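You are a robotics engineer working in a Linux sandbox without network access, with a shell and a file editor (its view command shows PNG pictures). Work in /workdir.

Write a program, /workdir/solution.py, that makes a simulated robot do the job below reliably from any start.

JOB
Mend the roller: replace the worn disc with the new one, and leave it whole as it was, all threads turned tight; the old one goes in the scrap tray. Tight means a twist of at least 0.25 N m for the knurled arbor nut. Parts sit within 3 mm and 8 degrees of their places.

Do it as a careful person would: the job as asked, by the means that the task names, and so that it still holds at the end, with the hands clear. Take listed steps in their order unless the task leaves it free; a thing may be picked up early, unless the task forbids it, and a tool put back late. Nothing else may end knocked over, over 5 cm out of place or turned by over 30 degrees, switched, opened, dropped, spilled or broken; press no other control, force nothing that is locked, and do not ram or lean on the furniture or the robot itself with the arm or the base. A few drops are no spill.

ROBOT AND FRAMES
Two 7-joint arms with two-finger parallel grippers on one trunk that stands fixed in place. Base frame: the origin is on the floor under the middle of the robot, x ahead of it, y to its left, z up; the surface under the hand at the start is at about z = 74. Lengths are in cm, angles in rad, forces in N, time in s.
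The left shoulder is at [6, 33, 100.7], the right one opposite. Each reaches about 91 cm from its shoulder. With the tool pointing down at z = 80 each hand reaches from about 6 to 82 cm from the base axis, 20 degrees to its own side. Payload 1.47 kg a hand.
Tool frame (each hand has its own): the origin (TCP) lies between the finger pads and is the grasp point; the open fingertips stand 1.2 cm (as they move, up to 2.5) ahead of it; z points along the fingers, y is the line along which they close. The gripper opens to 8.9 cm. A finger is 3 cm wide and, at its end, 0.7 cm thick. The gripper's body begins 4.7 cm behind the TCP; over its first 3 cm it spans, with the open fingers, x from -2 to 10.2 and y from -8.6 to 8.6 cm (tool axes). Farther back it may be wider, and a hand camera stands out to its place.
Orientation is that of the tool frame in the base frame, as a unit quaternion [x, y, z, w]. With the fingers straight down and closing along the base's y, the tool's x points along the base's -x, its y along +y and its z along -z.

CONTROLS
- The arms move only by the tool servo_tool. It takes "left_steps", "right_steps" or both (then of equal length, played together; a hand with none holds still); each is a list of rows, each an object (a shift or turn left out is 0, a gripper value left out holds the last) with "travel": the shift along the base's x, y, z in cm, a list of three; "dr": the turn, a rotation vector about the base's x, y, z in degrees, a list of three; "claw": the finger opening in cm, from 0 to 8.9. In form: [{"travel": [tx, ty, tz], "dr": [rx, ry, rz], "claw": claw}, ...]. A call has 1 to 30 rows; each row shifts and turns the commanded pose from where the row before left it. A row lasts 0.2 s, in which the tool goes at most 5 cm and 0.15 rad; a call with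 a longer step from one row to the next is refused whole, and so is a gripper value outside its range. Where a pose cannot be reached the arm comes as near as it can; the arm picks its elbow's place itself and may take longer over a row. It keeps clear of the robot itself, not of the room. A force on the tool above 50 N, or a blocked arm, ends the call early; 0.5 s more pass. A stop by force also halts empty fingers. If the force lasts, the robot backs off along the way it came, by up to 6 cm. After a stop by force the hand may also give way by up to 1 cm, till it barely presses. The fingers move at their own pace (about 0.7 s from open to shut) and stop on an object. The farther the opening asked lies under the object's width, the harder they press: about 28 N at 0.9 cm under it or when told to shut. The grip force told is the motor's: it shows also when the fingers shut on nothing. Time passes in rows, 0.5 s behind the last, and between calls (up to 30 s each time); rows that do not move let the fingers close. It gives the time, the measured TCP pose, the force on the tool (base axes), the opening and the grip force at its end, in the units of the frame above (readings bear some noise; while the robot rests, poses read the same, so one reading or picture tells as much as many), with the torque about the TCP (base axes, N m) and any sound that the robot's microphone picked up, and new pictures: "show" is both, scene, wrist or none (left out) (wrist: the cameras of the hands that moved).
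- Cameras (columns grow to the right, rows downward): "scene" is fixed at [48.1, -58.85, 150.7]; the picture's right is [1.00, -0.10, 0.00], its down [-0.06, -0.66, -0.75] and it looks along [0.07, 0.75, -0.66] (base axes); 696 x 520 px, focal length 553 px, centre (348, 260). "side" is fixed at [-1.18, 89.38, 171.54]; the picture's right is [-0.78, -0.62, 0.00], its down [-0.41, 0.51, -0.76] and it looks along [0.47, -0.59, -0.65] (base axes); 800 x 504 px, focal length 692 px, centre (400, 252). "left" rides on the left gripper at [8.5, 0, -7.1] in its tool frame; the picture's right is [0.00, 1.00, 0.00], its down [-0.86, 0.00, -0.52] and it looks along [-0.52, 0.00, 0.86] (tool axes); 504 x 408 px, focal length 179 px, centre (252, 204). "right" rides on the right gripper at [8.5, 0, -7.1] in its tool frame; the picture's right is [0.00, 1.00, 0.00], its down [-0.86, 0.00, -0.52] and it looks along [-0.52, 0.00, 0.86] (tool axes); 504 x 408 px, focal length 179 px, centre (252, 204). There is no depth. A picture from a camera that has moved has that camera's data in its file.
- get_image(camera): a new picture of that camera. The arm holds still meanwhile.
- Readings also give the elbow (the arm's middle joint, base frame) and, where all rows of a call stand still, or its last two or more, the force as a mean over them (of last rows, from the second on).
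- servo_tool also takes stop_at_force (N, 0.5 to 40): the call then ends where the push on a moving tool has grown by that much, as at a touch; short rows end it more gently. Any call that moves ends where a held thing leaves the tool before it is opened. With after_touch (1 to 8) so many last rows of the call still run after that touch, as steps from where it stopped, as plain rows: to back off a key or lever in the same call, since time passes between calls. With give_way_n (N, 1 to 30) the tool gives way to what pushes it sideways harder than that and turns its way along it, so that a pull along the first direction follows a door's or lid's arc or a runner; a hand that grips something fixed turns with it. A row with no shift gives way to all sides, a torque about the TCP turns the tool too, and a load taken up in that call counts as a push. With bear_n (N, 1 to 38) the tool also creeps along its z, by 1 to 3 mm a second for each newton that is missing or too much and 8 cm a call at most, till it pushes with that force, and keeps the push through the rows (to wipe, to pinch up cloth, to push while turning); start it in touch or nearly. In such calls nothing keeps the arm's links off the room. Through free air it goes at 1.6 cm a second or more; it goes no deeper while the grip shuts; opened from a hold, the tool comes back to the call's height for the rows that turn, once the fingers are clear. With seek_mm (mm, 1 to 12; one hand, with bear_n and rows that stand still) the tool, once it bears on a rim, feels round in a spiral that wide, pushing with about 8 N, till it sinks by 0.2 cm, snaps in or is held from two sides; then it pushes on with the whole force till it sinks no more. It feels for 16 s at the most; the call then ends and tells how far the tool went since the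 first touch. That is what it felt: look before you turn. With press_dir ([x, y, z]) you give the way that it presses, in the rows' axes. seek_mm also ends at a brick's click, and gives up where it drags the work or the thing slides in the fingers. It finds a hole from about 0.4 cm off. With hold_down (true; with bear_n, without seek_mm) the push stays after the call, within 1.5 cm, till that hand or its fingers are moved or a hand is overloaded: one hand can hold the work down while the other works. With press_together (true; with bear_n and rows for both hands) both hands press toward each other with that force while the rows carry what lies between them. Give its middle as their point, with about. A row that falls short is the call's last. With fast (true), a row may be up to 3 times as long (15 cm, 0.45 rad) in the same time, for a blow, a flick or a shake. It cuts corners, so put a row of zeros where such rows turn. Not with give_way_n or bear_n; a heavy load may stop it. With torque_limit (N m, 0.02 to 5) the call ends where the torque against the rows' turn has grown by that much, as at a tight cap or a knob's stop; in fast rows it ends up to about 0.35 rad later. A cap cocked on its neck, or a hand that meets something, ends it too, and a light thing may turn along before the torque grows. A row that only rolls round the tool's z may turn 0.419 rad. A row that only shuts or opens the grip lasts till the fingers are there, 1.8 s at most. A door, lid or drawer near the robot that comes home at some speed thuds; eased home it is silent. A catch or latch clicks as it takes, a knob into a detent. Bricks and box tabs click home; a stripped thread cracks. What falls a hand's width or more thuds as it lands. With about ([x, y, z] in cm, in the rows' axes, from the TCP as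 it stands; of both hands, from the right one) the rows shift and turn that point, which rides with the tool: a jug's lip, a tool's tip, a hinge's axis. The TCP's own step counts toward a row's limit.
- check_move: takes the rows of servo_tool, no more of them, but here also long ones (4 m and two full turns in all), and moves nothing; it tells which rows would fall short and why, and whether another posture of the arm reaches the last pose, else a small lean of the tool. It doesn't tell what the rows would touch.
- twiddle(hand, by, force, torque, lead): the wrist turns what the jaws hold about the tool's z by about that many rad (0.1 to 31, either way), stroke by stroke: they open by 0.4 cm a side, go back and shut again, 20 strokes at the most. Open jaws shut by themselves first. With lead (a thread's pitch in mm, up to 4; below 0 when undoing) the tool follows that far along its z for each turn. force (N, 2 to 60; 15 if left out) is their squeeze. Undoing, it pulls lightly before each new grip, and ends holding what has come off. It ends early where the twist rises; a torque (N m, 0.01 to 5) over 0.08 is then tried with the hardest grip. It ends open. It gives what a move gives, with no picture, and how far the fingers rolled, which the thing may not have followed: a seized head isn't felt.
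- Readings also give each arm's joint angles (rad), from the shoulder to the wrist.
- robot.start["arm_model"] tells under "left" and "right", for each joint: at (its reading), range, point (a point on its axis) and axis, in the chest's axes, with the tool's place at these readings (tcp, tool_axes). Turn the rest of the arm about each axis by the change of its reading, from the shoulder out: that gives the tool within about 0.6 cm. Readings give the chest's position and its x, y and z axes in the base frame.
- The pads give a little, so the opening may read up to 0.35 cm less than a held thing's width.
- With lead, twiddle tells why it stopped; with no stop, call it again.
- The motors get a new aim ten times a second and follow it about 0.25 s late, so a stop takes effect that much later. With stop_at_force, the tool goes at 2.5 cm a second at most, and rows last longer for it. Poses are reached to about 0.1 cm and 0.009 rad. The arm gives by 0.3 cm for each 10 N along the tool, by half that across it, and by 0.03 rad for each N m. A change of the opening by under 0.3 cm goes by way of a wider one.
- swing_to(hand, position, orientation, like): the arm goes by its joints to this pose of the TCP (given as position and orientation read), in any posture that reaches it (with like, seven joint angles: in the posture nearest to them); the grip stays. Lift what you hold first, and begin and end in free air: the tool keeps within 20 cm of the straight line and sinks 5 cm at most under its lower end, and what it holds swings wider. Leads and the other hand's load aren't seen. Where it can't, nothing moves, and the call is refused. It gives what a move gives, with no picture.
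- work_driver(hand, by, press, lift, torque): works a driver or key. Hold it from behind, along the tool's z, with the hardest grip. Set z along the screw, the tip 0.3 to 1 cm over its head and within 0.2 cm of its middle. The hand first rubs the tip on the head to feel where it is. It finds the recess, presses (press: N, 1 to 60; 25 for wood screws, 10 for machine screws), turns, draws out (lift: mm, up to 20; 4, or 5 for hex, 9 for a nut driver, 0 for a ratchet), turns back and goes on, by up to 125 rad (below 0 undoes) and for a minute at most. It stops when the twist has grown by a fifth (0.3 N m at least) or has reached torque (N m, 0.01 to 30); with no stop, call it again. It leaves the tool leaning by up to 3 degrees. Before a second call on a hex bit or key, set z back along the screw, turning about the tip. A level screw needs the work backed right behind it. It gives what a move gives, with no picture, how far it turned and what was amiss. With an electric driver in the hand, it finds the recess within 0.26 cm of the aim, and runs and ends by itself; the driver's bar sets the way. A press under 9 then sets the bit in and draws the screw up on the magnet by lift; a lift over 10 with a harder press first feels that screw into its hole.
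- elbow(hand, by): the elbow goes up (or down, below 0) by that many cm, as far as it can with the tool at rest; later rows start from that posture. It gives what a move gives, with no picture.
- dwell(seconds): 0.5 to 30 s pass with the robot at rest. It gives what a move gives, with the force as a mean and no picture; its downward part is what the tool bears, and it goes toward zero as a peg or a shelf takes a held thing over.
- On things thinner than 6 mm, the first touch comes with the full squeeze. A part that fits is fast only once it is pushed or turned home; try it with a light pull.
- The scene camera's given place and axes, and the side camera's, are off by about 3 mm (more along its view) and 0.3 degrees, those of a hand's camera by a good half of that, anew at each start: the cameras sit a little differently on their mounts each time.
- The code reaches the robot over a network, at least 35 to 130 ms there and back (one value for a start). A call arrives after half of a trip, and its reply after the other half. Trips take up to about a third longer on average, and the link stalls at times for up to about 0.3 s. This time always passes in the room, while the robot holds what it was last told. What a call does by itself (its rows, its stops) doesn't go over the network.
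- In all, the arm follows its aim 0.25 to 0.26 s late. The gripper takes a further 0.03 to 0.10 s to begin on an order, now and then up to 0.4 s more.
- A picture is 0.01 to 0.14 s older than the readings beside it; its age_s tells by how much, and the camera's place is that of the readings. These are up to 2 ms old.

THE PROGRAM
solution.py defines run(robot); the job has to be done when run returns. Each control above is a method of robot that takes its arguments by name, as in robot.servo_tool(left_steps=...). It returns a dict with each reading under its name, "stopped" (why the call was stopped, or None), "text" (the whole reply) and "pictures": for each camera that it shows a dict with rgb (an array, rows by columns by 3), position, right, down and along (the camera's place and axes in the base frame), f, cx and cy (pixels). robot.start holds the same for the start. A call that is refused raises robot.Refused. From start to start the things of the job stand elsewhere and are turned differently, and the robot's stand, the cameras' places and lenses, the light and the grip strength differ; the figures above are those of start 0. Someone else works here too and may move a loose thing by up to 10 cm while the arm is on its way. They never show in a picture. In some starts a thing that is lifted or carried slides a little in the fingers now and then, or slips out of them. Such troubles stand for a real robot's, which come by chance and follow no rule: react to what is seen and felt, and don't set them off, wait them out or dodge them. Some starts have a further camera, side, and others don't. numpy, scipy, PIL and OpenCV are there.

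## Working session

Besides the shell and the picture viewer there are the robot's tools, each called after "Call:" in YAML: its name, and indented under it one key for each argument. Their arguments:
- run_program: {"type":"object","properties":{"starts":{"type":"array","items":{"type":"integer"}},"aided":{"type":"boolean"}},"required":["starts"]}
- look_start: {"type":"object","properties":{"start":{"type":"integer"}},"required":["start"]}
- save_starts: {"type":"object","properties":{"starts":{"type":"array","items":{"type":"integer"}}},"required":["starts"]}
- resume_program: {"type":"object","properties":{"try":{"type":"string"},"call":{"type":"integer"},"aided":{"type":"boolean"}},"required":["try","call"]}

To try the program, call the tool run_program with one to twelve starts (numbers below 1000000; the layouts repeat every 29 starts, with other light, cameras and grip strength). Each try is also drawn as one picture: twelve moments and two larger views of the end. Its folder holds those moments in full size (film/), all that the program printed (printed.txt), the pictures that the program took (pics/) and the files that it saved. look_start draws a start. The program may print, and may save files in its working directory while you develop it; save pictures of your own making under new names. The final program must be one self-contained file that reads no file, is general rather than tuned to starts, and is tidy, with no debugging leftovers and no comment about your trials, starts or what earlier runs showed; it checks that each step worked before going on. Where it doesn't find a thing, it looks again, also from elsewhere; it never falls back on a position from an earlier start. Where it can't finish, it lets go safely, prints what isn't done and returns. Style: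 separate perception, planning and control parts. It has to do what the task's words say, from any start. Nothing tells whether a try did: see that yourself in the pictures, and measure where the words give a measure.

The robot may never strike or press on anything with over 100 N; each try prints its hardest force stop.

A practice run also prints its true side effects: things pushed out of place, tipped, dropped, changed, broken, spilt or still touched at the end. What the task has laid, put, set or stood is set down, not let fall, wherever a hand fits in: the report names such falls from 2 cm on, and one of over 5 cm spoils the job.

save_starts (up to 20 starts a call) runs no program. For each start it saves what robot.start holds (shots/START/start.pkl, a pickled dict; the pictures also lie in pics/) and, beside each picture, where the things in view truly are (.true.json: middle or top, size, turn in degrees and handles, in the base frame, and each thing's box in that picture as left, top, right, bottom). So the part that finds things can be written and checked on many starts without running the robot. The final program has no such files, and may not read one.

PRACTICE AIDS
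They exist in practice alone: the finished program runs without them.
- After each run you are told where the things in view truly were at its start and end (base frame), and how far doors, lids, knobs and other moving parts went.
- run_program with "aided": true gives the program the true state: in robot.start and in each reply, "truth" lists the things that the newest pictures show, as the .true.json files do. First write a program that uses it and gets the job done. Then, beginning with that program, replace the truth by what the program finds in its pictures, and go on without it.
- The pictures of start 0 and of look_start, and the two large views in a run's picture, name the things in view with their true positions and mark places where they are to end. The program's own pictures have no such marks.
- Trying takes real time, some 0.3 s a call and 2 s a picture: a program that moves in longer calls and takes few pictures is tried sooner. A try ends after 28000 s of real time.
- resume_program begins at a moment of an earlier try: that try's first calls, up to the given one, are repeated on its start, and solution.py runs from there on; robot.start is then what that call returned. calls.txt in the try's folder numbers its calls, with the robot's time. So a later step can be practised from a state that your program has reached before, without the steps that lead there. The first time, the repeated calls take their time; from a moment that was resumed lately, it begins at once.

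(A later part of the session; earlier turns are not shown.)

```bash
cd /workdir; cp old/solution_025.py solution.py; grep -h "## . slant" runs/038_*/log.txt | sort -k2,2 | cut -c6-; grep "MISHAP\|mishap\|Error\|Failure" runs/038_*/log.txt; grep -h dropped runs/038_*/log.txt
```

```text
 A slant 0.90 low 0.20 push 1.0 err -0.05 yaw  46 | ok 1 moved 0.61 -0.16 tilt 180 dz -0.01 Fz 2.1 off 1.82 lat -0.05 g0 8.91 | gap 7.89 f 14 Fz 8.0 shot 0.97 0.00 tilt 179 | lifted 7.33 (180, 75.1)
 A slant 0.90 low 0.20 push 1.0 err -0.06 yaw  43 | ok 1 moved 0.25 -0.16 tilt 180 dz 0.22 Fz 0.5 off 1.63 lat 0.04 g0 8.88 | gap 8.03 f 16 Fz 9.1 shot 0.69 0.00 tilt 180 | lifted 7.3 (-1, 75.1)
 A slant 0.90 low 0.20 push 1.0 err -0.15 yaw  59 | ok 1 moved 0.38 -0.13 tilt 180 dz 0.21 Fz 2.2 off 1.66 lat -0.04 g0 8.93 | gap 8.93 f 27 Fz 2.5 shot 0.00 0.00 tilt 180 | lifted 8.88 (162, 81.4)
 A slant 0.90 low 0.20 push 1.0 err -0.22 yaw  44 | ok 1 moved 0.26 -0.34 tilt 180 dz 0.10 Fz 2.3 off 1.70 lat -0.01 g0 8.93 | gap 7.82 f 13 Fz 9.3 shot 1.13 0.00 tilt 179 | lifted 7.29 (180, 75.1)
 A slant 0.90 low 0.20 push 1.0 err 0.07 yaw  32 | ok 1 moved 0.63 0.08 tilt 180 dz -0.07 Fz 2.5 off 1.95 lat 0.01 g0 8.89 | gap 8.89 f 26 Fz 2.9 shot 0.07 0.00 tilt 180 | lifted 8.83 (161, 81.4)
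 A slant 0.90 low 0.20 push 1.0 err 0.10 yaw   5 | ok 1 moved 0.46 0.28 tilt 180 dz 0.06 Fz -0.1 off 1.89 lat 0.10 g0 8.88 | gap 8.88 f 25 Fz 1.6 shot 0.02 0.00 tilt 180 | lifted 7.34 (180, 75.1)
 A slant 0.90 low 0.20 push 1.0 err 0.14 yaw  38 | ok 1 moved 0.80 0.13 tilt 180 dz -0.03 Fz 1.5 off 1.96 lat 0.09 g0 8.87 | gap 7.85 f 16 Fz 9.1 shot 0.98 0.00 tilt 179 | lifted 7.3 (180, 75.1)
 C slant 0.62 low 0.30 push 1.2 err -0.06 yaw   9 | ok 1 moved 0.42 0.01 tilt 180 dz 0.25 Fz 2.6 off 1.65 lat 0.07 g0 8.91 | gap 7.32 f 1 Fz 2.8 shot 1.41 0.70 tilt 159 | lifted None None
 C slant 0.62 low 0.30 push 1.2 err -0.07 yaw  12 | ok 1 moved 0.78 -0.06 tilt 180 dz -0.08 Fz 0.7 off 1.86 lat 0.03 g0 8.86 | gap 7.66 f 10 Fz 5.2 shot 1.24 0.00 tilt 180 | lifted 7.33 (-1, 75.1)
 C slant 0.62 low 0.30 push 1.2 err -0.17 yaw   9 | ok 0 moved 0.55 -0.19 tilt 180 dz 0.11 Fz 0.1 off 1.86 lat 0.06 g0 8.87 | gap 7.86 f 14 Fz 10.8 shot 0.77 0.00 tilt 178 | lifted 7.32 (180, 75.1)
 C slant 0.62 low 0.30 push 1.2 err 0.04 yaw  58 | ok 1 moved 0.80 -0.13 tilt 180 dz -0.08 Fz 0.0 off 1.90 lat 0.00 g0 8.90 | gap 8.90 f 28 Fz -0.6 shot 0.00 0.00 tilt 180 | lifted 8.9 (179, 82.2)
 C slant 0.62 low 0.30 push 1.2 err 0.05 yaw  19 | ok 1 moved 0.40 0.10 tilt 180 dz 0.25 Fz 2.5 off 1.62 lat -0.05 g0 8.90 | gap 7.39 f 2 Fz 5.6 shot 1.40 0.70 tilt 158 | lifted None None
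 C slant 0.62 low 0.30 push 1.2 err 0.15 yaw  14 | ok 1 moved 0.63 0.23 tilt 180 dz 0.16 Fz 2.9 off 1.76 lat 0.08 g0 8.88 | gap 8.11 f 16 Fz 12.0 shot 0.41 0.00 tilt 180 | lifted 7.35 (180, 75.1)
 D slant 0.37 low 0.50 push 1.2 err -0.00 yaw   1 | ok 1 moved 0.82 -0.05 tilt 180 dz -0.07 Fz 0.1 off 2.00 lat -0.01 g0 8.89 | gap 8.89 f 28 Fz 1.4 shot 0.03 0.00 tilt 180 | lifted 8.89 (179, 82.1)
 D slant 0.37 low 0.50 push 1.2 err -0.09 yaw  41 | ok 1 moved 0.82 -0.02 tilt 180 dz 0.06 Fz 0.8 off 1.94 lat 0.01 g0 8.88 | gap 7.70 f 10 Fz 1.7 shot 1.02 0.00 tilt 180 | lifted 7.35 (176, 75.2)
 D slant 0.37 low 0.50 push 1.2 err -0.12 yaw  37 | ok 1 moved 0.92 0.01 tilt 180 dz -0.12 Fz 2.0 off 1.99 lat 0.02 g0 8.88 | gap 7.56 f 8 Fz 3.3 shot 1.14 0.00 tilt 180 | lifted None None
 D slant 0.37 low 0.50 push 1.2 err -0.23 yaw  41 | ok 1 moved 0.75 -0.13 tilt 180 dz 0.03 Fz -0.1 off 1.92 lat 0.06 g0 8.87 | gap 7.40 f 1 Fz 0.6 shot 1.47 0.00 tilt 180 | lifted None None
 D slant 0.37 low 0.50 push 1.2 err 0.18 yaw  48 | ok 1 moved 0.78 0.36 tilt 180 dz -0.06 Fz 0.4 off 1.93 lat 0.02 g0 8.88 | gap 7.74 f 10 Fz 2.4 shot 1.10 0.00 tilt 180 | lifted 7.36 (180, 75.1)
 E slant 0.00 low 0.40 push 1.2 err -0.15 yaw  14 | ok 1 moved 0.70 -0.30 tilt 180 dz -0.05 Fz 0.8 off 1.95 lat 0.02 g0 8.84 | gap 7.66 f 10 Fz 3.3 shot 1.00 0.00 tilt 180 | lifted 7.3 (-1, 75.1)
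 E slant 0.00 low 0.40 push 1.2 err 0.04 yaw  45 | ok 1 moved 0.71 -0.01 tilt 180 dz -0.02 Fz 0.1 off 1.92 lat 0.02 g0 8.90 | gap 7.74 f 10 Fz 3.8 shot 0.92 0.00 tilt 180 | lifted 7.34 (180, 75.1)
 E slant 0.00 low 0.40 push 1.2 err 0.04 yaw  59 | ok 1 moved 0.94 0.09 tilt 179 dz 0.00 Fz -0.7 off 2.04 lat -0.02 g0 8.91 | gap 8.91 f 26 Fz 0.0 shot 0.00 0.00 tilt 180 | lifted 8.91 (180, 82.1)
 E slant 0.00 low 0.40 push 1.2 err 0.12 yaw  43 | ok 1 moved 0.87 0.30 tilt 180 dz 0.10 Fz 1.0 off 1.93 lat 0.06 g0 8.86 | gap 7.66 f 8 Fz 3.6 shot 0.95 0.00 tilt 180 | lifted 7.31 (180, 75.1)
 H slant -0.37 low 0.40 push 1.2 err -0.02 yaw   3 | ok 1 moved 0.80 0.09 tilt 180 dz -0.08 Fz 0.1 off 1.98 lat 0.07 g0 8.91 | gap 8.91 f 26 Fz 0.1 shot 0.00 0.00 tilt 180 | lifted 8.91 (179, 82.0)
 H slant -0.37 low 0.40 push 1.2 err -0.09 yaw  42 | ok 1 moved 0.72 0.01 tilt 180 dz -0.03 Fz 0.4 off 1.89 lat 0.08 g0 8.89 | gap 7.75 f 9 Fz 1.2 shot 1.08 0.00 tilt 180 | lifted 7.33 (180, 75.1)
 H slant -0.37 low 0.40 push 1.2 err 0.19 yaw  48 | ok 1 moved 0.71 0.15 tilt 180 dz 0.08 Fz -0.3 off 1.88 lat -0.06 g0 8.86 | gap 7.61 f 6 Fz 2.3 shot 1.24 0.00 tilt 180 | lifted 7.35 (180, 75.1)
 I slant -0.60 low 0.30 push 1.2 err -0.13 yaw  54 | ok 1 moved 0.97 -0.33 tilt 180 dz 0.09 Fz 0.4 off 1.97 lat -0.14 g0 8.86 | gap 7.61 f 5 Fz 2.5 shot 1.23 0.00 tilt 180 | lifted 7.42 (-1, 75.1)
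 I slant -0.60 low 0.30 push 1.2 err -0.23 yaw  49 | ok 1 moved 0.56 -0.23 tilt 180 dz 0.28 Fz 2.6 off 1.69 lat -0.00 g0 8.94 | gap 7.80 f 15 Fz 12.3 shot 0.53 0.20 tilt 175 | lifted 7.32 (180, 75.1)
 I slant -0.60 low 0.30 push 1.2 err 0.16 yaw  49 | ok 1 moved 0.91 0.17 tilt 180 dz 0.00 Fz 0.0 off 1.88 lat -0.05 g0 8.86 | gap 7.63 f 7 Fz 3.0 shot 1.17 0.00 tilt 180 | lifted 7.36 (180, 75.1)
 c slant 0.62 low 0.30 push 1.2 err -0.04 yaw  19 | ok 1 moved 0.80 -0.10 tilt 180 dz -0.02 Fz 0.9 off 1.90 lat -0.01 g0 8.88 | gap 8.52 f 6 Fz 2.3 shot 0.36 0.00 tilt 180 | lifted None None
 c slant 0.62 low 0.30 push 1.2 err -0.10 yaw  46 | ok 1 moved 0.64 0.07 tilt 180 dz 0.21 Fz 3.9 off 1.60 lat 0.02 g0 8.89 | gap 8.67 f 11 Fz 5.6 shot 0.05 0.00 tilt 180 | lifted 8.27 (180, 75.1)
 c slant 0.62 low 0.30 push 1.2 err -0.12 yaw  46 | ok 1 moved 0.70 -0.19 tilt 180 dz -0.04 Fz 0.7 off 1.81 lat 0.02 g0 8.86 | gap 8.57 f 6 Fz 2.1 shot 0.36 0.00 tilt 180 | lifted 8.27 (180, 75.1)
 c slant 0.62 low 0.30 push 1.2 err -0.15 yaw  41 | ok 1 moved 0.67 -0.03 tilt 180 dz 0.03 Fz 0.6 off 1.88 lat 0.03 g0 8.89 | gap 8.30 f 0 Fz 0.1 shot 1.25 0.00 tilt 180 | lifted None None
 c slant 0.62 low 0.30 push 1.2 err 0.07 yaw  32 | ok 1 moved 0.68 0.21 tilt 180 dz 0.12 Fz 3.3 off 1.83 lat 0.03 g0 8.90 | gap 8.90 f 19 Fz 2.3 shot 0.00 0.00 tilt 180 | lifted 8.31 (180, 75.1)
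 e slant 0.00 low 0.40 push 1.2 err -0.04 yaw  57 | ok 1 moved 0.98 -0.08 tilt 180 dz -0.10 Fz 0.5 off 2.05 lat -0.03 g0 8.91 | gap 8.91 f 23 Fz 0.7 shot 0.00 0.00 tilt 180 | lifted 8.91 (180, 82.1)
 e slant 0.00 low 0.40 push 1.2 err 0.15 yaw  18 | ok 1 moved 1.00 0.11 tilt 180 dz 0.04 Fz 0.6 off 2.00 lat 0.00 g0 8.87 | gap 8.58 f 7 Fz 1.5 shot 0.20 0.00 tilt 180 | lifted 8.31 (180, 75.1)
 e slant 0.00 low 0.40 push 1.2 err 0.17 yaw  57 | ok 1 moved 1.10 0.20 tilt 180 dz 0.05 Fz -1.0 off 2.09 lat -0.02 g0 8.89 | gap 8.89 f 15 Fz 3.6 shot 0.00 0.00 tilt 180 | lifted 8.89 (180, 82.0)
 e slant 0.00 low 0.40 push 1.2 err 0.19 yaw   1 | ok 1 moved 0.82 0.11 tilt 180 dz 0.02 Fz 0.0 off 2.01 lat 0.05 g0 8.89 | gap 8.89 f 17 Fz 0.4 shot 0.00 0.00 tilt 180 | lifted 8.28 (180, 75.1)
runs/038_start0/log.txt:   ## mishap the disc slipped out of the fingers
runs/038_start0/log.txt:   ## mishap the left hand met something on its way down
runs/038_start0/log.txt:   ## mishap the fingers did not close on the disc
runs/038_start0/log.txt:   ## mishap the fingers did not close on the disc
runs/038_start0/log.txt:   ## mishap the fingers did not close on the disc
runs/038_start0/log.txt:   ## mishap the fingers did not close on the disc
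runs/038_start0/log.txt:   ## mishap the fingers did not close on the disc
runs/038_start0/log.txt:   ## mishap the fingers did not close on the disc
runs/038_start0/log.txt:   ## mishap the fingers did not close on the disc
runs/038_start0/log.txt:   ## mishap the fingers did not close on the disc
runs/038_start0/log.txt:   ## mishap the fingers did not close on the disc
runs/038_start0/log.txt:   ## mishap the fingers did not close on the disc
runs/038_start0/log.txt:   ## mishap the fingers did not close on the disc
runs/038_start0/log.txt:   ## mishap the fingers did not close on the disc
runs/038_start0/log.txt:   ## mishap the fingers did not close on the disc
runs/038_start0/log.txt:   ## mishap the fingers did not close on the disc
runs/038_start0/log.txt:   ## mishap the fingers did not close on the disc
runs/038_start0/log.txt:   ## mishap the fingers did not close on the disc
runs/038_start0/log.txt:   ## mishap the fingers did not close on the disc
runs/038_start0/log.txt:   ## mishap the fingers did not close on the disc
runs/038_start0/log.txt:   ## mishap the fingers did not close on the disc
runs/038_start0/log.txt:   ## mishap the fingers did not close on the disc
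runs/038_start0/log.txt:   ## mishap the fingers did not close on the disc
runs/038_start0/log.txt:   ## mishap the fingers did not close on the disc
runs/038_start0/log.txt:   ## mishap the fingers did not close on the disc
runs/038_start0/log.txt:   ## mishap the fingers did not close on the disc
runs/038_start0/log.txt:   ## mishap the fingers did not close on the disc
runs/038_start0/log.txt:    raise Failure('no invert')
runs/038_start0/log.txt:<run_path>.Failure: no invert
runs/038_start29/log.txt:   ## mishap the disc slipped out of the fingers
runs/038_start29/log.txt:   ## mishap the disc slipped out of the fingers
runs/038_start29/log.txt:   ## mishap the left hand met something on its way down
runs/038_start29/log.txt:   ## mishap the left hand met something on its way down
runs/038_start29/log.txt:   ## mishap the fingers did not close on the disc
runs/038_start29/log.txt:   ## mishap the fingers did not close on the disc
runs/038_start29/log.txt:   ## mishap the fingers did not close on the disc
runs/038_start29/log.txt:   ## mishap the fingers did not close on the disc
runs/038_start29/log.txt:   ## mishap the fingers did not close on the disc
runs/038_start29/log.txt:   ## mishap the fingers did not close on the disc
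runs/038_start29/log.txt:   ## mishap the fingers did not close on the disc
runs/038_start29/log.txt:   ## mishap the fingers did not close on the disc
runs/038_start29/log.txt:   ## mishap the fingers did not close on the disc
runs/038_start29/log.txt:   ## mishap the fingers did not close on the disc
runs/038_start29/log.txt:   ## mishap the fingers did not close on the disc
runs/038_start29/log.txt:   ## mishap the fingers did not close on the disc
runs/038_start29/log.txt:   ## mishap the fingers did not close on the disc
runs/038_start29/log.txt:   ## mishap the fingers did not close on the disc
runs/038_start29/log.txt:   ## mishap the fingers did not close on the disc
runs/038_start29/log.txt:   ## mishap the fingers did not close on the disc
runs/038_start29/log.txt:   ## mishap the fingers did not close on the disc
runs/038_start29/log.txt:   ## mishap the fingers did not close on the disc
runs/038_start29/log.txt:   ## mishap the fingers did not close on the disc
runs/038_start29/log.txt:   ## mishap the fingers did not close on the disc
runs/038_start29/log.txt:   ## mishap the fingers did not close on the disc
runs/038_start29/log.txt:   ## mishap the fingers did not close on the disc
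runs/038_start29/log.txt:   ## mishap the fingers did not close on the disc
runs/038_start29/log.txt:   ## mishap the fingers did not close on the disc
runs/038_start29/log.txt:   ## mishap the fingers did not close on the disc
runs/038_start29/log.txt:    raise Failure('no invert')
runs/038_start29/log.txt:<run_path>.Failure: no invert
runs/038_start58/log.txt:   ## mishap the left hand met something on its way down
runs/038_start58/log.txt:   ## mishap the left hand met something on its way down
runs/038_start58/log.txt:   ## mishap the left hand met something on its way down
runs/038_start58/log.txt:   ## mishap the left hand met something on its way down
runs/038_start58/log.txt:   ## mishap the left hand met something on its way down
runs/038_start58/log.txt:   ## mishap the left hand met something on its way down
runs/038_start58/log.txt:   ## mishap the fingers did not close on the disc
runs/038_start58/log.txt:   ## mishap the fingers did not close on the disc
runs/038_start58/log.txt:   ## mishap the fingers did not close on the disc
runs/038_start58/log.txt:   ## mishap the fingers did not close on the disc
runs/038_start58/log.txt:   ## mishap the fingers did not close on the disc
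runs/038_start58/log.txt:   ## mishap the fingers did not close on the disc
runs/038_start58/log.txt:   ## mishap the fingers did not close on the disc
runs/038_start58/log.txt:   ## mishap the fingers did not close on the disc
runs/038_start58/log.txt:   ## mishap the fingers did not close on the disc
runs/038_start58/log.txt:   ## mishap the fingers did not close on the disc
runs/038_start58/log.txt:   ## mishap the fingers did not close on the disc
runs/038_start58/log.txt:   ## mishap the fingers did not close on the disc
runs/038_start58/log.txt:   ## mishap the fingers did not close on the disc
runs/038_start58/log.txt:   ## mishap the fingers did not close on the disc
runs/038_start58/log.txt:   ## mishap the fingers did not close on the disc
runs/038_start58/log.txt:   ## mishap the fingers did not close on the disc
runs/038_start58/log.txt:   ## mishap the fingers did not close on the disc
runs/038_start58/log.txt:   ## mishap the fingers did not close on the disc
runs/038_start58/log.txt:   ## mishap the fingers did not close on the disc
runs/038_start58/log.txt:   ## mishap the fingers did not close on the disc
runs/038_start58/log.txt:   ## mishap the fingers did not close on the disc
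runs/038_start58/log.txt:   ## mishap the fingers did not close on the disc
runs/038_start58/log.txt:   ## mishap the fingers did not close on the disc
runs/038_start58/log.txt:   ## mishap the fingers did not close on the disc
runs/038_start58/log.txt:   ## mishap the fingers did not close on the disc
runs/038_start58/log.txt:    raise Failure('no invert')
runs/038_start58/log.txt:<run_path>.Failure: no invert
runs/038_start87/log.txt:   ## mishap the disc slipped out of the fingers
runs/038_start87/log.txt:   ## mishap the disc slipped out of the fingers
runs/038_start87/log.txt:   ## mishap the left hand met something on its way down
runs/038_start87/log.txt:   ## mishap the left hand met something on its way down
runs/038_start87/log.txt:   ## mishap the left hand met something on its way down
runs/038_start87/log.txt:   ## mishap the left hand met something on its way down
runs/038_start87/log.txt:   ## mishap the fingers did not close on the disc
runs/038_start87/log.txt:   ## mishap the fingers did not close on the disc
runs/038_start87/log.txt:   ## mishap the fingers did not close on the disc
runs/038_start87/log.txt:   ## mishap the fingers did not close on the disc
runs/038_start87/log.txt:   ## mishap the fingers did not close on the disc
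runs/038_start87/log.txt:   ## mishap the fingers did not close on the disc
runs/038_start87/log.txt:   ## mishap the fingers did not close on the disc
runs/038_start87/log.txt:   ## mishap the fingers did not close on the disc
runs/038_start87/log.txt:   ## mishap the fingers did not close on the disc
runs/038_start87/log.txt:   ## mishap the fingers did not close on the disc
runs/038_start87/log.txt:   ## mishap the fingers did not close on the disc
runs/038_start87/log.txt:   ## mishap the fingers did not close on the disc
runs/038_start87/log.txt:   ## mishap the fingers did not close on the disc
runs/038_start87/log.txt:   ## mishap the fingers did not close on the disc
runs/038_start87/log.txt:   ## mishap the fingers did not close on the disc
runs/038_start87/log.txt:   ## mishap the fingers did not close on the disc
runs/038_start87/log.txt:   ## mishap the fingers did not close on the disc
runs/038_start87/log.txt:   ## mishap the fingers did not close on the disc
runs/038_start87/log.txt:   ## mishap the fingers did not close on the disc
runs/038_start87/log.txt:   ## mishap the fingers did not close on the disc
runs/038_start87/log.txt:   ## mishap the fingers did not close on the disc
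runs/038_start87/log.txt:   ## mishap the fingers did not close on the disc
runs/038_start87/log.txt:   ## mishap the fingers did not close on the disc
runs/038_start87/log.txt:   ## mishap the fingers did not close on the disc
runs/038_start87/log.txt:   ## mishap the fingers did not close on the disc
runs/038_start87/log.txt:    raise Failure('no invert')
runs/038_start87/log.txt:<run_path>.Failure: no invert
   ## dropped ang 2.07 z 91.7 [53.6, 26.2, 75.1] 0
   ## dropped ang 2.24 z 96.0 [55.1, 32.5, 75.1] 0
   ## dropped ang 1.87 z 91.5 [50.6, 34.5, 75.1] 0
   ## dropped ang 2.11 z 92.1 [49.0, 51.0, 75.1] 180
   ## dropped ang 2.27 z 94.2 [49.8, 32.9, 75.1] 0
   ## dropped ang 1.94 z 90.0 [51.8, 36.4, 75.1] 0
   ## dropped ang 1.66 z 91.5 [50.8, 37.0, 75.1] 0
   ## dropped ang 1.75 z 87.7 [50.5, 34.7, 75.1] 0
   ## dropped ang 1.95 z 93.6 [53.6, 31.7, 75.1] 0
   ## dropped ang 2.01 z 92.9 [44.0, 56.3, 75.1] 180
   ## dropped ang 1.97 z 94.4 [50.0, 33.5, 75.1] 0
   ## dropped ang 1.71 z 92.3 [52.1, 31.7, 75.1] 0
   ## dropped ang 2.11 z 90.9 [51.4, 21.5, 75.1] 0
   ## dropped ang 2.18 z 94.1 [50.5, 34.9, 75.1] 0
   ## dropped ang 2.27 z 91.3 [51.4, 34.3, 75.1] 0
   ## dropped ang 2.07 z 92.1 [48.1, 49.8, 75.1] 180
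   ## dropped ang 1.89 z 89.7 [50.9, 34.2, 75.1] 0
   ## dropped ang 1.84 z 91.1 [49.2, 27.4, 75.1] 0
   ## dropped ang 2.19 z 91.5 [53.4, 31.8, 75.1] 0
   ## dropped ang 1.89 z 93.3 [50.7, 34.4, 75.1] 0
   ## dropped ang 2.00 z 89.1 [52.9, 28.6, 75.1] 0
   ## dropped ang 2.19 z 91.0 [52.5, 34.6, 75.1] 0
   ## dropped ang 2.08 z 90.5 [50.5, 36.2, 75.1] 0
   ## dropped ang 2.25 z 96.2 [50.2, 34.0, 75.1] 0
   ## dropped ang 2.08 z 90.4 [50.3, 42.8, 79.0] 90
```

```bash
cd /workdir && sed -n 1,300p src/b_perception.py
```

```text
# ------------------------------------------------------------------------------ perception

@dataclass
class View:
    """A picture with its camera's pose. For a hand's camera, the last three tell what hides things."""
    picture: dict
    camera: Pose
    balance: np.ndarray
    tool: Pose = None
    gap: float = 0.0
    load_radius: float = 0.0

    @property
    def origin(self):
        return self.camera.p

    @cached_property
    def image(self):
        return cv2.GaussianBlur(np.asarray(self.picture["rgb"], np.float32), (0, 0), 0.5)

    @cached_property
    def colours(self):
        """Brightness, log(red / green) and log(blue / green), all as against the bench."""
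        rgb = (cv2.GaussianBlur(self.image, (0, 0), 0.8) + 8) / self.balance
        red, green, blue = np.moveaxis(np.log(rgb), 2, 0)
        return np.dstack([rgb.mean(axis=2), red - green, blue - green]).astype(np.float32)

    @cached_property
    def edges(self):
        return edge_field(self.image)

    def project(self, points):
        local = (points - self.origin) @ self.camera.R
        centre = np.array([self.picture["cx"], self.picture["cy"]]) - 0.5
        return centre + self.picture["f"] * local[..., :2] / np.maximum(local[..., 2:], 1e-3)

    def sees(self, points):
        """Whether the points lie in the picture and are not behind the hand."""
        pixels = self.project(points)
        rows, columns = self.image.shape[:2]
        seen = np.all((pixels > 2) & (pixels < [columns - 3, rows - 3]), axis=-1)
        if self.tool is None:
            return seen
        to_tool = self.tool.inverse()
        eye = to_tool.apply(self.origin)
        rays = to_tool.apply(points) - eye
        seen &= pixels[..., 1] < 0.8 * rows
        seen &= length(eye[:2] + rays[..., :2] * (2.7 - eye[2]) / np.maximum(rays[..., 2:], 1e-6)) >= self.load_radius
        for x in (1.6, 0.8, 0.0, -0.8, -1.6):
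            way = (x - eye[0]) / np.minimum(rays[..., 0], -1e-6)
            side, ahead = np.abs(eye[1] + way * rays[..., 1]) - self.gap / 2, eye[2] + way * rays[..., 2]
            width = np.interp(ahead, [-5.0, -2.0, 0.0, 2.5], [6.0, 3.5, 1.6, 1.0])
            seen &= ~((way < 1) & (ahead < finger_reach(self.gap) + 0.1) & (side > -0.08) & (side < width))
        return seen

    def colour_at(self, points):
        return sample(self.colours, self.project(points))


def camera_pose(picture):
    axes = np.column_stack([picture["right"], picture["down"], picture["along"]])
    return Pose(Rotation.from_matrix(axes).as_matrix(), np.array(picture["position"], float))


def sample(image, pixels):
    grid = pixels.reshape(len(pixels), -1, 2).astype(np.float32)
    values = cv2.remap(image, grid, None, cv2.INTER_LINEAR, borderMode=cv2.BORDER_REPLICATE)
    return values.reshape(pixels.shape[:-1] + image.shape[2:])


def edge_field(image):
    """Each pixel's edge direction as a doubled angle, of length 1 for a clear edge and 0 for none."""
    scale = 1 / np.sqrt(cv2.GaussianBlur(image.mean(axis=2), (0, 0), 1.5) + 10)[..., None]
    dx, dy = (cv2.Scharr(image, cv2.CV_32F, *order) / 32 * scale for order in ((1, 0), (0, 1)))
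    xx, yy, xy = (cv2.GaussianBlur((a * b).sum(axis=2), (0, 0), 0.6) for a, b in ((dx, dx), (dy, dy), (dx, dy)))
    return np.dstack([xx - yy, 2 * xy]) / (xx + yy + 0.4)[..., None]


def doubled(normals):
    x, y = normals[..., 0], normals[..., 1]
    return np.stack([x * x - y * y, 2 * x * y], axis=-1)


def is_red(colour):
    return (colour[..., 1] > 0.55) & (colour[..., 2] > -0.45)


def is_blue(colour):
    return colour[..., 2] - colour[..., 1] > 0.5


def is_brass(colour):
    warmth = colour[..., 1] - colour[..., 2]
    return (warmth > 0.33) & (colour[..., 2] < -0.2) & (colour[..., 1] < 0.5)


def is_bench(colour):
    return (np.abs(colour[..., 1:]).max(axis=-1) < 0.14) & (colour[..., 0] > 0.6) & (colour[..., 0] < 1.6)


class BenchMap:
    """A grid on the bench, on which the colours of several views are laid together."""
    CELL = 0.5

    def __init__(self, z):
        self.z = z
        self.corner = np.array([15.0, -75.0])
        cells = np.stack(np.meshgrid(np.arange(170), np.arange(300), indexing="ij"), axis=-1)
        self.xy = self.corner + cells * self.CELL

    def points(self, height):
        return np.dstack([self.xy, np.full(self.xy.shape[:2], self.z + height)])

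    def marks(self, view, test, height):
        points = self.points(height)
        return test(view.colour_at(points)) & view.sees(points)

    def footprint(self, views, test, heights):
        """Votes for a prism of this colour: for it where all its heights match, against where bench shows."""
        votes = np.zeros(self.xy.shape[:2], np.float32)
        for view in views:
            votes += np.all([self.marks(view, test, height) for height in heights], axis=0)
            votes -= np.any([self.marks(view, is_bench, height) for height in heights], axis=0)
        return votes

    def mean_over(self, votes, shape, reach):
        """The mean of the votes over a shape laid round each cell."""
        steps = np.arange(-reach, reach + 0.1, self.CELL)
        kernel = shape(*np.meshgrid(steps, steps, indexing="ij")).astype(np.float32)
        return cv2.filter2D(votes, -1, kernel / kernel.sum())

    def ring_mean(self, votes, inner, outer):
        return self.mean_over(votes, lambda x, y: (np.hypot(x, y) >= inner) & (np.hypot(x, y) <= outer), np.ceil(outer))

    def best(self, score):
        index = np.unravel_index(np.argmax(score), score.shape)
        return self.xy[index], score[index]

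    def value(self, grid, xy):
        cells = np.moveaxis((xy - self.corner) / self.CELL, -1, 0)
        return ndimage.map_coordinates(grid, cells, order=1, mode="nearest")

    def test(self, marked):
        """A function that tells of places whether they lie on marked cells."""
        return lambda xy: self.value(marked.astype(np.float32), xy) > 0.5


def bench_colour(picture):
    """The bench's colour in a picture of the whole work place."""
    view = View(picture, camera_pose(picture), np.ones(3))
    points = BenchMap(BENCH_Z).points(0.0)[40:120:2, 70:230:2]
    rgb = sample(view.image, view.project(points))[view.sees(points)]
    grey = rgb[(np.ptp(rgb, axis=1) < 0.3 * rgb.max(axis=1)) & (rgb.mean(axis=1) > 40) & (rgb.mean(axis=1) < 150)]
    return (np.median(grey, axis=0) if len(grey) > 20 else np.full(3, 80.0)) + 8


def find_roller(grid, views):
    """The place of the brass stack that stands on a blue plate, or None."""
    stack = grid.ring_mean(grid.footprint(views, is_brass, (5.5, 8.5, 14.0)), 0.0, 4.0)
    blue = sum(grid.marks(view, is_blue, 1.0).astype(np.float32) for view in views)
    plate = grid.ring_mean(blue, 4.0, 6.0)
    xy, score = grid.best(np.minimum(stack, 2 * plate) + 0.3 * (stack + plate))
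    return xy if score > 0.6 else None


def find_plate(grid, views, centre):
    """The pose of the top of the roller's square plate, by the directions in which its corners show."""
    offsets = (grid.xy - centre) @ [1, 1j]
    corners = (np.abs(offsets) > 0.52 * PLATE_SIDE) & (np.abs(offsets) < 0.71 * PLATE_SIDE)
    votes = grid.footprint(views, is_blue, (0.2, PLATE_HEIGHT - 0.2))
    return Pose.level([*centre, grid.z + PLATE_HEIGHT], np.angle(-np.sum((votes * offsets ** 4)[corners])) / 4)


def find_spare(grid, views, roller):
    """The place of the brass disc that lies on the bench, or None."""
    votes = grid.footprint(views, is_brass, (1.0,))
    score = np.minimum(grid.ring_mean(votes, 2.5, 4.5), -grid.ring_mean(votes, 5.5, 7.0))
    xy, score = grid.best(np.where(length(grid.xy - roller) > 10, score, -9))
    return xy if score > 0.45 else None


def find_tray(grid, views):
    """The pose of the red square tray's floor, or None."""
    votes = grid.footprint(views, is_red, (0.3, TRAY_HEIGHT - 0.3))
    found = []
    for turn in np.arange(0, np.pi / 2, 0.07):
        def size(x, y, c=np.cos(turn), s=np.sin(turn)):
            return 2 * np.maximum(np.abs(c * x + s * y), np.abs(c * y - s * x))
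        inside = grid.mean_over(votes, lambda x, y: size(x, y) <= TRAY_SIDE, 14)
        around = grid.mean_over(votes, lambda x, y: np.abs(size(x, y) - TRAY_SIDE - 1.5) < 1.5, 14)
        found.append(grid.best(np.where(inside > 0.25, inside - 0.4 * around, -9)) + (turn,))
    xy, score, turn = max(found, key=lambda entry: entry[1])
    return Pose.level([*xy, grid.z + TRAY_FLOOR], turn) if score > 0.3 else None


def open_bench(grid, views, things):
    """For each cell, how far it lies inside the bench that is seen to be bare but for the given (xy, radius)."""
    clear = np.any([grid.marks(view, is_bench, 0.0) for view in views if view.tool is not None], axis=0)
    clear |= sum(grid.marks(view, is_bench, 0.0).astype(int) for view in views) >= 2
    for xy, radius in things:
        clear |= length(grid.xy - xy) < radius
    clear = ndimage.binary_opening(clear, iterations=3)
    patches, _ = ndimage.label(~ndimage.binary_opening(~clear, iterations=2))
    clear = np.pad(patches == np.bincount(patches[patches > 0]).argmax(), 1)
    return (ndimage.distance_transform_edt(clear) - ndimage.distance_transform_edt(~clear))[1:-1, 1:-1] * grid.CELL


RIM, BORE, OTHER, FRINGE = range(4)


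def ring_edge(radius, z, count=48):
    """Points on a ring, the directions that lead from the part over that edge, and those along it."""
    outward = circle(1.0, count)
    return radius * outward + z * UP, outward, np.cross(UP, outward)


def bore_edge(kind, z):
    if not kind.hexagonal:
        outward = circle(1.0, 24)
        return kind.bore * outward + z * UP, -outward, np.cross(UP, outward)
    outward = np.repeat(circle(1.0, 6) @ spin(SIXTH / 2 * UP).T, 6, axis=0)
    along = np.cross(UP, outward)
    return BORE_APOTHEM * outward + np.tile(np.linspace(-0.38, 0.38, 6), 6)[:, None] * along + z * UP, -outward, along


def wall_edges(radius, top, bottom, eye):
    """The two lines in which a cylinder's wall turns away from the eye."""
    levels = np.arange(bottom + 0.2, top - 0.1, 0.25)
    angles = np.arctan2(eye[1], eye[0]) + np.arccos(radius / length(eye[:2])) * np.array([1, -1])
    outward = np.repeat([toward(angle) for angle in angles], len(levels), axis=0)
    return radius * outward + np.tile(levels, 2)[:, None] * UP, outward, np.tile(UP, (len(outward), 1))


def fringe_edge(eye):
    """The tips of a disc's bristles, where they stand out against what lies behind."""
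    level = -HUB_HEIGHT - BRUSH_THICKNESS / 2
    points, outward, along = ring_edge(DISC.extent - 0.05, level, 72)
    return points - 0.3 * np.sign((outward @ eye) * (eye[2] - level))[:, None] * UP, outward, along


@cache
def fixed_edges(kind, above):
    """The rings and the bore as they show from above or from below, each with its group."""
    way = 1 if above else -1
    edges = []
    for index, (radius, *levels) in enumerate(kind.cylinders[::way]):
        near, far = levels[::way]
        group = OTHER if index else RIM
        if radius > kind.radius:
            edges.append((group, ring_edge(CLAMP_RADIUS, near)))
        else:
            edges += [(group, ring_edge(radius - CHAMFER, near)), (OTHER, ring_edge(radius, far + way * CHAMFER))]
    return edges + [(BORE, bore_edge(kind, 0.0 if above else -kind.height))]


def hidden(kind, points, eye):
    """Whether the part itself lies between these points and the eye."""
    rays = eye - points
    climb = np.where(np.abs(rays[:, 2]) < 1e-6, 1e-6, rays[:, 2])
    nearest = -np.sum(points[:, :2] * rays[:, :2], axis=1) / np.maximum(length(rays[:, :2]) ** 2, 1e-9)
    covered = np.zeros(len(points), bool)
    for radius, top, bottom in kind.cylinders:
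        enter, leave = np.sort([(top - 0.01 - points[:, 2]) / climb, (bottom + 0.01 - points[:, 2]) / climb], axis=0)
        passing = points + rays * np.clip(nearest, np.maximum(enter, 0.0), np.maximum(leave, 0.0))[:, None]
        covered |= (leave > 0) & (length(passing[:, :2]) < radius - 0.01)
    return covered


def outline(kind, pose, origin):
    """The edges that show from `origin`: points, directions outward and along, and groups."""
    eye = pose.inverse().apply(origin)
    edges = fixed_edges(kind, bool(eye[2] > -kind.height / 2))
    edges = edges + [(OTHER, wall_edges(radius, top, bottom, eye)) for radius, top, bottom in kind.cylinders
                     if radius <= kind.radius < length(eye[:2])]
    if kind.fringed:
        edges.append((FRINGE, fringe_edge(eye)))
    points, outward, along = (np.vstack([edge[i] for _, edge in edges]) for i in range(3))
    groups = np.concatenate([np.full(len(edge[0]), group) for group, edge in edges])
    shown = ~hidden(kind, points, eye) | (groups == FRINGE)
    return pose.apply(points[shown]), outward[shown] @ pose.R.T, along[shown] @ pose.R.T, groups[shown]


def pictured_outline(view, kind, pose):
    """The edges that the picture can show: points, their pixels, the normals there, and groups."""
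    edges = outline(kind, pose, view.origin)
    seen = view.sees(edges[0])
    points, outward, along, groups = (array[seen] for array in edges)
    pixels = view.project(points)
    normals = unit(view.project(points + 0.01 * along) - pixels)[:, ::-1] * [1, -1]
    inverted = np.sum(normals * (view.project(points + 0.01 * outward) - pixels), axis=1) < 0
    return points, pixels, np.where(inverted[:, None], -normals, normals), groups


def one_per_cell(places, cell):
    """The indices of places thinned out so that edges which fall together count once."""
    return np.unique(np.round(places / cell) @ [1.0, 1e4], return_index=True)[1]


def nearest_edges(view, pixels, normals, reach):
    """The offset along each normal to the best edge within reach (in pixels), and its weight."""
```

```bash
cd /workdir && sed -n 300,560p src/b_perception.py; sed -n 188,220p src/c_planning.py
```

```text
    """The offset along each normal to the best edge within reach (in pixels), and its weight."""
    step = 0.25
    offsets = np.arange(-reach - 3 * step, reach + 3.5 * step, step)
    line = pixels[:, None] + offsets[None, :, None] * normals[:, None]
    across = (normals[:, ::-1] * [1, -1])[:, None]
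    profile = sum(sample(view.image, line + shift * across) for shift in (-1.0, 0.0, 1.0)) / 3
    slope = ndimage.gaussian_filter1d(profile, 0.45 / step, axis=1, order=1, mode="nearest") / step
    contrast = length(slope) / np.sqrt(profile.mean(axis=(1, 2)) + 10)[:, None]
    before, middle, after = contrast[:, 2:-4], contrast[:, 3:-3], contrast[:, 4:-2]
    clarity = middle ** 2 / (middle ** 2 + 0.6)
    merit = (middle >= before) * (middle > after) * np.sqrt(middle) * np.exp(-(offsets[3:-3] / reach) ** 2)
    best = np.arange(len(pixels)), merit.argmax(axis=1)
    bend = np.minimum(before[best] - 2 * middle[best] + after[best], -1e-9)
    refined = offsets[3:-3][best[1]] + step * np.clip((before[best] - after[best]) / (2 * bend), -1, 1)
    return refined, clarity[best] * (merit[best] > 0)


@dataclass(frozen=True)
class Sighting:
    pose: Pose
    support: float      # how well the pictures' edges bear the pose out


def edge_equations(view, kind, pose, reach):
    """How far the outline is from the picture's edges, and how a shift, a turn and a swelling change that."""
    points, pixels, normals, groups = pictured_outline(view, kind, pose)
    if len(points) < 20:
        return np.zeros((0, 7)), np.zeros(0), np.zeros(0)
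    offsets, weights = nearest_edges(view, pixels, normals, reach)
    slopes = np.column_stack([np.sum((view.project(points + 0.01 * axis) - pixels) * normals, axis=1) / 0.01
                              for axis in np.eye(3)])
    jacobian = np.column_stack([slopes, np.cross(points - pose.p, slopes), groups < OTHER])
    return jacobian, offsets, weights * np.array([1.0, 1.5, 0.4, 0.4])[groups]


def fit_part(views, kind, start, height_sd, tilt_sd, reaches=(3.0, 2.5, 2.0, 1.5, 1.25, 1.25)):
    """Moves the part's outline from `start` onto the pictures' edges; the sd's hold it to the start's plane.

    Gives a pose for each view: they differ by as much as a camera's place may be off.
    """
    pose, shifts = start, np.zeros((len(views), 3))
    slack = 0.15 if len(views) > 1 else 0.001
    firmness = 0.25 / np.array([3.0, 3.0, height_sd, tilt_sd, tilt_sd, 1.0, 0.15] + [slack] * shifts.size)
    for reach in reaches:
        blocks, offsets, weights = zip(*(edge_equations(view, kind, pose.shifted(shift), reach)
                                         for view, shift in zip(views, shifts)))
        jacobian = np.hstack([np.vstack(blocks), linalg.block_diag(*(block[:, :3] for block in blocks))])
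        offsets, weights = np.concatenate(offsets), np.concatenate(weights)
        drift = np.concatenate([pose.p - start.p, spin_vector(pose.R @ start.R.T), [0.0], shifts.ravel()])
        step = np.zeros(len(drift))
        for _ in range(4):
            trust = 0.3 * weights / (1 + ((offsets - jacobian @ step) / (0.3 * reach)) ** 2)
            step = np.linalg.solve(jacobian.T @ (trust[:, None] * jacobian) + np.diag(firmness ** 2),
                                   jacobian.T @ (trust * offsets) - firmness ** 2 * drift)
        pose, shifts = Pose(spin(step[3:6]) @ pose.R, pose.p + step[:3]), shifts + step[7:].reshape(-1, 3)
    return [pose.shifted(shift) for shift in shifts]


def edge_matches(view, pixels, normals):
    """How well the picture has an edge of that direction at each of these pixels."""
    return np.sum(sample(view.edges, pixels) * doubled(normals), axis=1) if len(pixels) else np.zeros(0)


def fit_face(view, kind, start, height_sd, tilt_sd):
    """Fits a part whose top face is turned to the camera, and rates it mainly by that face's rim and bore."""
    pose, = fit_part([view], kind, start, height_sd, tilt_sd)
    _, pixels, normals, groups = pictured_outline(view, kind, pose)
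    matches = edge_matches(view, pixels, normals)
    rim, bore, other = (matches[groups == group].sum() / max(np.sum(groups == group), least)
                        for group, least in ((RIM, 28), (BORE, 14), (OTHER, 8)))
    return Sighting(pose, 0.3 * (rim + bore) + 0.25 * min(rim, bore) + 0.15 * other)


def evidence(matches):
    """Grows with each edge that is where it should be, and shrinks with each that is missing."""
    return (np.maximum(matches, -0.1) - 0.27).sum(axis=0) / 12.0


def stands_alone(view, kind, pose):
    """Whether the picture has no clear edge close round the part."""
    ring = kind.middle(pose) + circle(kind.extent + 1.3, 96) @ view.camera.R.T
    return length(sample(view.edges, view.project(ring)))[view.sees(ring)].max(initial=0.0) < 0.55


def outline_evidence(view, kind, pose, alone):
    """The evidence for an outline; amid other edges its best direction is left out, as any line could give that."""
    _, pixels, normals, _ = pictured_outline(view, kind, pose)
    kept = one_per_cell(pixels, max(1.5, 0.25 * view.picture["f"] / length(pose.p - view.origin)))
    matches = edge_matches(view, pixels[kept], normals[kept])
    aligned = circle(1.0, 12)[:, :2] @ doubled(normals[kept]).T > 0.77
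    return evidence(matches) + (0.7 if alone else -max(evidence(matches[these]) for these in aligned))


def ring_colours(view, pose, radius, z):
    points = pose.apply(circle(radius, 36, z))
    return view.colour_at(points)[view.sees(points)]


def share(marks):
    return marks.mean() if len(marks) else 0.0


def has_red_hub(view, pose):
    hub = np.vstack([ring_colours(view, pose, 1.55, 0.0), ring_colours(view, pose, 2.25, -1.0)])
    return share(hub[:, 1] > 0.3) > 0.35


def has_colour(view, kind, pose):
    """Whether the part, and what lies round it, have the colours of its kind."""
    near = 0.0 if pose.inverse().apply(view.origin)[2] > 0 else -kind.steps[0][1]
    body, brush = ring_colours(view, pose, kind.radius - 0.45, near), ring_colours(view, pose, 3.4, -1.3)
    blueness = body[:, 2] - body[:, 1]
    if kind.name == SPACER.name:
        return share(blueness > 0.05) > 0.3
    if kind.name == WORN.name:
        return has_red_hub(view, pose) and share(is_red(brush)) < 0.5
    if share(blueness > 0.25) > 0.3 or share(body[:, 1] > 0.3) > 0.3:
        return False
    return share(is_brass(brush)) > 0.35 if kind.has_brush else share(is_brass(body)) < 0.3


def outline_peaks(view, kind, plane, attitudes, reach, count, allowed):
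    """Likely poses, best first: `attitudes` are poses in the plane's frame, slid up to `reach` along it."""
    cell = np.clip(length(plane.p - view.origin) / view.picture["f"], 0.07 if reach < 4 else 0.11, 0.16)
    margin, tile = int((5.0 + 4.0 * kind.fringed) / cell), int(min(2 * reach, 7.0) / cell) + 1
    tiles = int(np.ceil(2 * reach / cell / tile))
    steps = (np.arange(tiles * tile + 2 * margin) - margin - tiles * tile // 2) * cell
    flat = np.dstack([*np.meshgrid(steps, steps), np.zeros((len(steps), len(steps)))])
    points = plane.apply(flat)
    seen = view.sees(points)
    edges = edge_field(sample(view.image, view.project(points))) * seen[..., None]
    busy = cv2.blur(length(edges), (int(5.0 / cell),) * 2) > 0.05
    wanted = seen & busy & (length(flat) <= reach)
    wanted[wanted] = allowed(points[wanted][:, :2])
    windows = [np.lib.stride_tricks.sliding_window_view(edges[..., i].copy(), (tile, tile)) for i in range(2)]
    eye = plane.inverse().apply(view.origin)

    def response(attitude, row, column):
        middle = flat[row + tile // 2, column + tile // 2]
        edge, _, along, _ = outline(kind, attitude.shifted(middle), eye)
        cast, ahead = ((eye + (q - eye) * eye[2] / (eye[2] - q[:, 2:]))[:, :2] for q in (edge, edge + 0.01 * along))
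        kept = one_per_cell(cast, 0.2)
        columns, rows = np.round((cast[kept] - middle[:2]) / cell).astype(int).clip(-margin, margin).T
        directions = -doubled(unit(ahead - cast)[kept]).astype(np.float32)
        return evidence(sum(windows[i][row + rows, column + columns] * directions[:, i, None, None] for i in range(2)))

    score, which = np.full(wanted.shape, -3.0, np.float32), np.zeros(wanted.shape, int)
    for row, column in product(range(margin, margin + tiles * tile, tile), repeat=2):
        area = np.s_[row:row + tile, column:column + tile]
        if wanted[area].any():
            scores = np.array([response(attitude, row, column) for attitude in attitudes])
            score[area], which[area] = np.where(wanted[area], scores.max(axis=0), -3.0), scores.argmax(axis=0)
    score = cv2.GaussianBlur(score, (0, 0), 0.7)
    spacing = int((0.5 if reach < 4 else 2.5) / cell) | 1
    peaks = np.argwhere((score == ndimage.maximum_filter(score, spacing)) & (score > -1.0) & wanted)
    peaks = sorted(map(tuple, peaks), key=lambda peak: -score[peak])[:count]
    return [plane @ attitudes[which[peak]].shifted(flat[peak]) for peak in peaks]


def anywhere(places):
    return True


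def bore_turns(kind):
    return [Pose.level(np.zeros(3), turn) for turn in np.arange(6 if kind.hexagonal else 1) * SIXTH / 6]


def find_part(view, kind, plane, reach, height_sd=0.003, tilt_sd=0.005, coloured=True, allowed=anywhere):
    """The best sighting of such a part with its top face about in the given plane, or None."""
    starts = outline_peaks(view, kind, plane, bore_turns(kind), reach, 4 if reach < 4 else 12, allowed)
    found = [fit_face(view, kind, start, height_sd, tilt_sd) for start in starts]
    found = [seen for seen in found if seen.support > 0.42 and (not coloured or has_colour(view, kind, seen.pose))]
    return max(found, key=lambda seen: seen.support, default=None)


@cache
def lying_poses(kind):
    """Ways in which a part may lie or lean on a floor that is 1 cm under the origin."""
    leans = [(0, 1), (27, 6), (58, 10), (90, 12)] + [(122, 10), (153, 6), (180, 1)] * (not kind.reversible)
    if kind.has_brush:
        leans = [(0, 1), (15, 6), (35, 12), (72, 24), (90, 18), (112, 24), (140, 10), (162, 6), (180, 1)]
    return [kind.stood(spin(np.radians(lean) * axis), -UP) for lean, count in leans for axis in circle(1.0, count)]


def fit_fallen(views, first, kind, start):
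    """Fits a part of any attitude to the view in which it was spotted, and then to all the views."""
    height_sd = 1.5 if len(views) > 1 else 0.15
    pose, = fit_part([first], replace(kind, hexagonal=False), start, height_sd, 0.3, (3.0, 2.5, 2.0))
    pose = max((pose @ turn for turn in bore_turns(kind)), key=lambda pose: outline_evidence(first, kind, pose, True))
    poses = fit_part(views, kind, pose, height_sd, 0.3, (5.0, 3.5, 2.5, 2.0, 1.5, 1.25))
    coloured, alone = (np.mean([test(view, kind, pose) for view, pose in zip(views, poses)]) > 0.5
                       for test in (has_colour, stands_alone))
    support = np.mean([outline_evidence(view, kind, pose, alone) for view, pose in zip(views, poses)])
    return Sighting(Pose(poses[0].R, np.mean([pose.p for pose in poses], axis=0)), support if coloured else -9.0)


def find_fallen(views, kind, spot, reach, allowed=anywhere):
    """Sightings, best first, of such a part in any attitude up to `reach` from this spot on the bench."""
    kind = replace(kind, fringed=kind.has_brush)
    plain, plane = replace(kind, hexagonal=False), Pose.level(spot + UP)
    found = []
    for view in views:
        starts = outline_peaks(view, plain, plane, lying_poses(kind), reach, 4 if reach < 4 else 8, allowed)
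        starts += [kind.overturned(start) for start in starts if not kind.reversible]
        found += [fit_fallen(views, view, kind, start) for start in starts]
    return sorted(found, key=lambda seen: -seen.support)


def spot_fallen(grid, view, kind, possible, nooks):
    """Sightings from afar of such a part on the possible cells, both on the bare bench and next to things."""
    bare = grid.ring_mean(grid.marks(view, is_bench, 0.0).astype(np.float32), kind.extent + 1.0, kind.extent + 2.5)
    under = np.append(view.origin[:2], grid.z)
    return [seen for cells in (bare > 0.8, (bare <= 0.8) & ((bare > 0.45) | nooks))
            for seen in find_fallen([view], kind, under, 35.0, grid.test(cells & possible))]


def calibrate(views, top):
    """The camera's pose in the tool frame and the nut's place, from views round and beside it; or None."""
    told = views[0].tool.inverse() @ views[0].camera

    def eye(values):
        return told @ Pose(spin(values[3:6]), values[:3])

    def nut(values):
        return np.append(values[6:], top[2])

    def corrected(view, values):
        return replace(view, camera=view.tool @ eye(values))

    def misfit(values):
        errors = [corrected(view, values).project(nut(values)) - pixel for view, pixel in sights]
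        return np.concatenate([*errors, 0.3 * values[:6] / [0.2, 0.2, 0.3, 0.004, 0.004, 0.004]])

    values = np.concatenate([np.zeros(6), top[:2]])
    for reach, height_sd in ((1.8, 0.4), (0.5, 0.15), (0.5, 0.1)):
        found = [(view, find_part(corrected(view, values), NUT, Pose.level(nut(values)), reach, height_sd))
                 for view in views]
        sights = [(view, corrected(view, values).project(seen.pose.p)) for view, seen in found if seen]
        if len(sights) < len(views) - 1:
            return None
        values = optimize.least_squares(misfit, values, loss="soft_l1", f_scale=0.7).x
    return (eye(values), nut(values)) if np.median(np.abs(misfit(values)[:-6])) < 1.0 else None


def find_held(view, kind, grip):
    """The held part's pose in the tool frame, given where it sat before; or None if it is not seen."""
    before = view.tool @ grip
    free = find_part(view, kind, before, 1.5, height_sd=0.4, tilt_sd=0.1, coloured=False)
    if free is None:
        return None
    firm = fit_face(view, kind, before, 0.003, 0.003)
    lean = length(np.cross(free.pose.R[:, 2], before.R[:, 2]))
    unmoved = length(firm.pose.p - before.p) < 0.08 and lean < 0.04 and firm.support > free.support - 0.08
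    seen = Pose(firm.pose.R, (firm.pose.p + before.p) / 2) if unmoved else free.pose
    return view.tool.inverse() @ seen
class Part:
    kind: Kind
    pose: Pose          # where it was last seen or put
    where: str
    seat: float = None  # the height of its top face in the whole roller
    missed: list = field(default_factory=list)      # places at which the fingers have found nothing

    @property
    def place(self):
        return self.kind.middle(self.pose)[:2]

    @property
    def is_seated(self):
        return self.pose.p[2] < self.seat + (THREAD_START + 0.4 if self.kind is NUT else 0.25)


@dataclass(frozen=True)
class Block:
    """An upright obstacle: a rectangle round the pose of its top, widened by a radius."""
    top: Pose
    radius: float
    half_sides: tuple = (0.0, 0.0)

    def beside(self, points):
        """How far the points lie outside it, seen from above."""
        outside = np.abs((points[..., :2] - self.top.p[:2]) @ self.top.R[:2, :2]) - self.half_sides
        return length(np.maximum(outside, 0.0)) + np.minimum(outside.max(axis=-1), 0.0) - self.radius

    def room(self, points):
        return np.maximum(self.beside(points), points[:, 2] - self.top.p[2]).min()


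@dataclass
```

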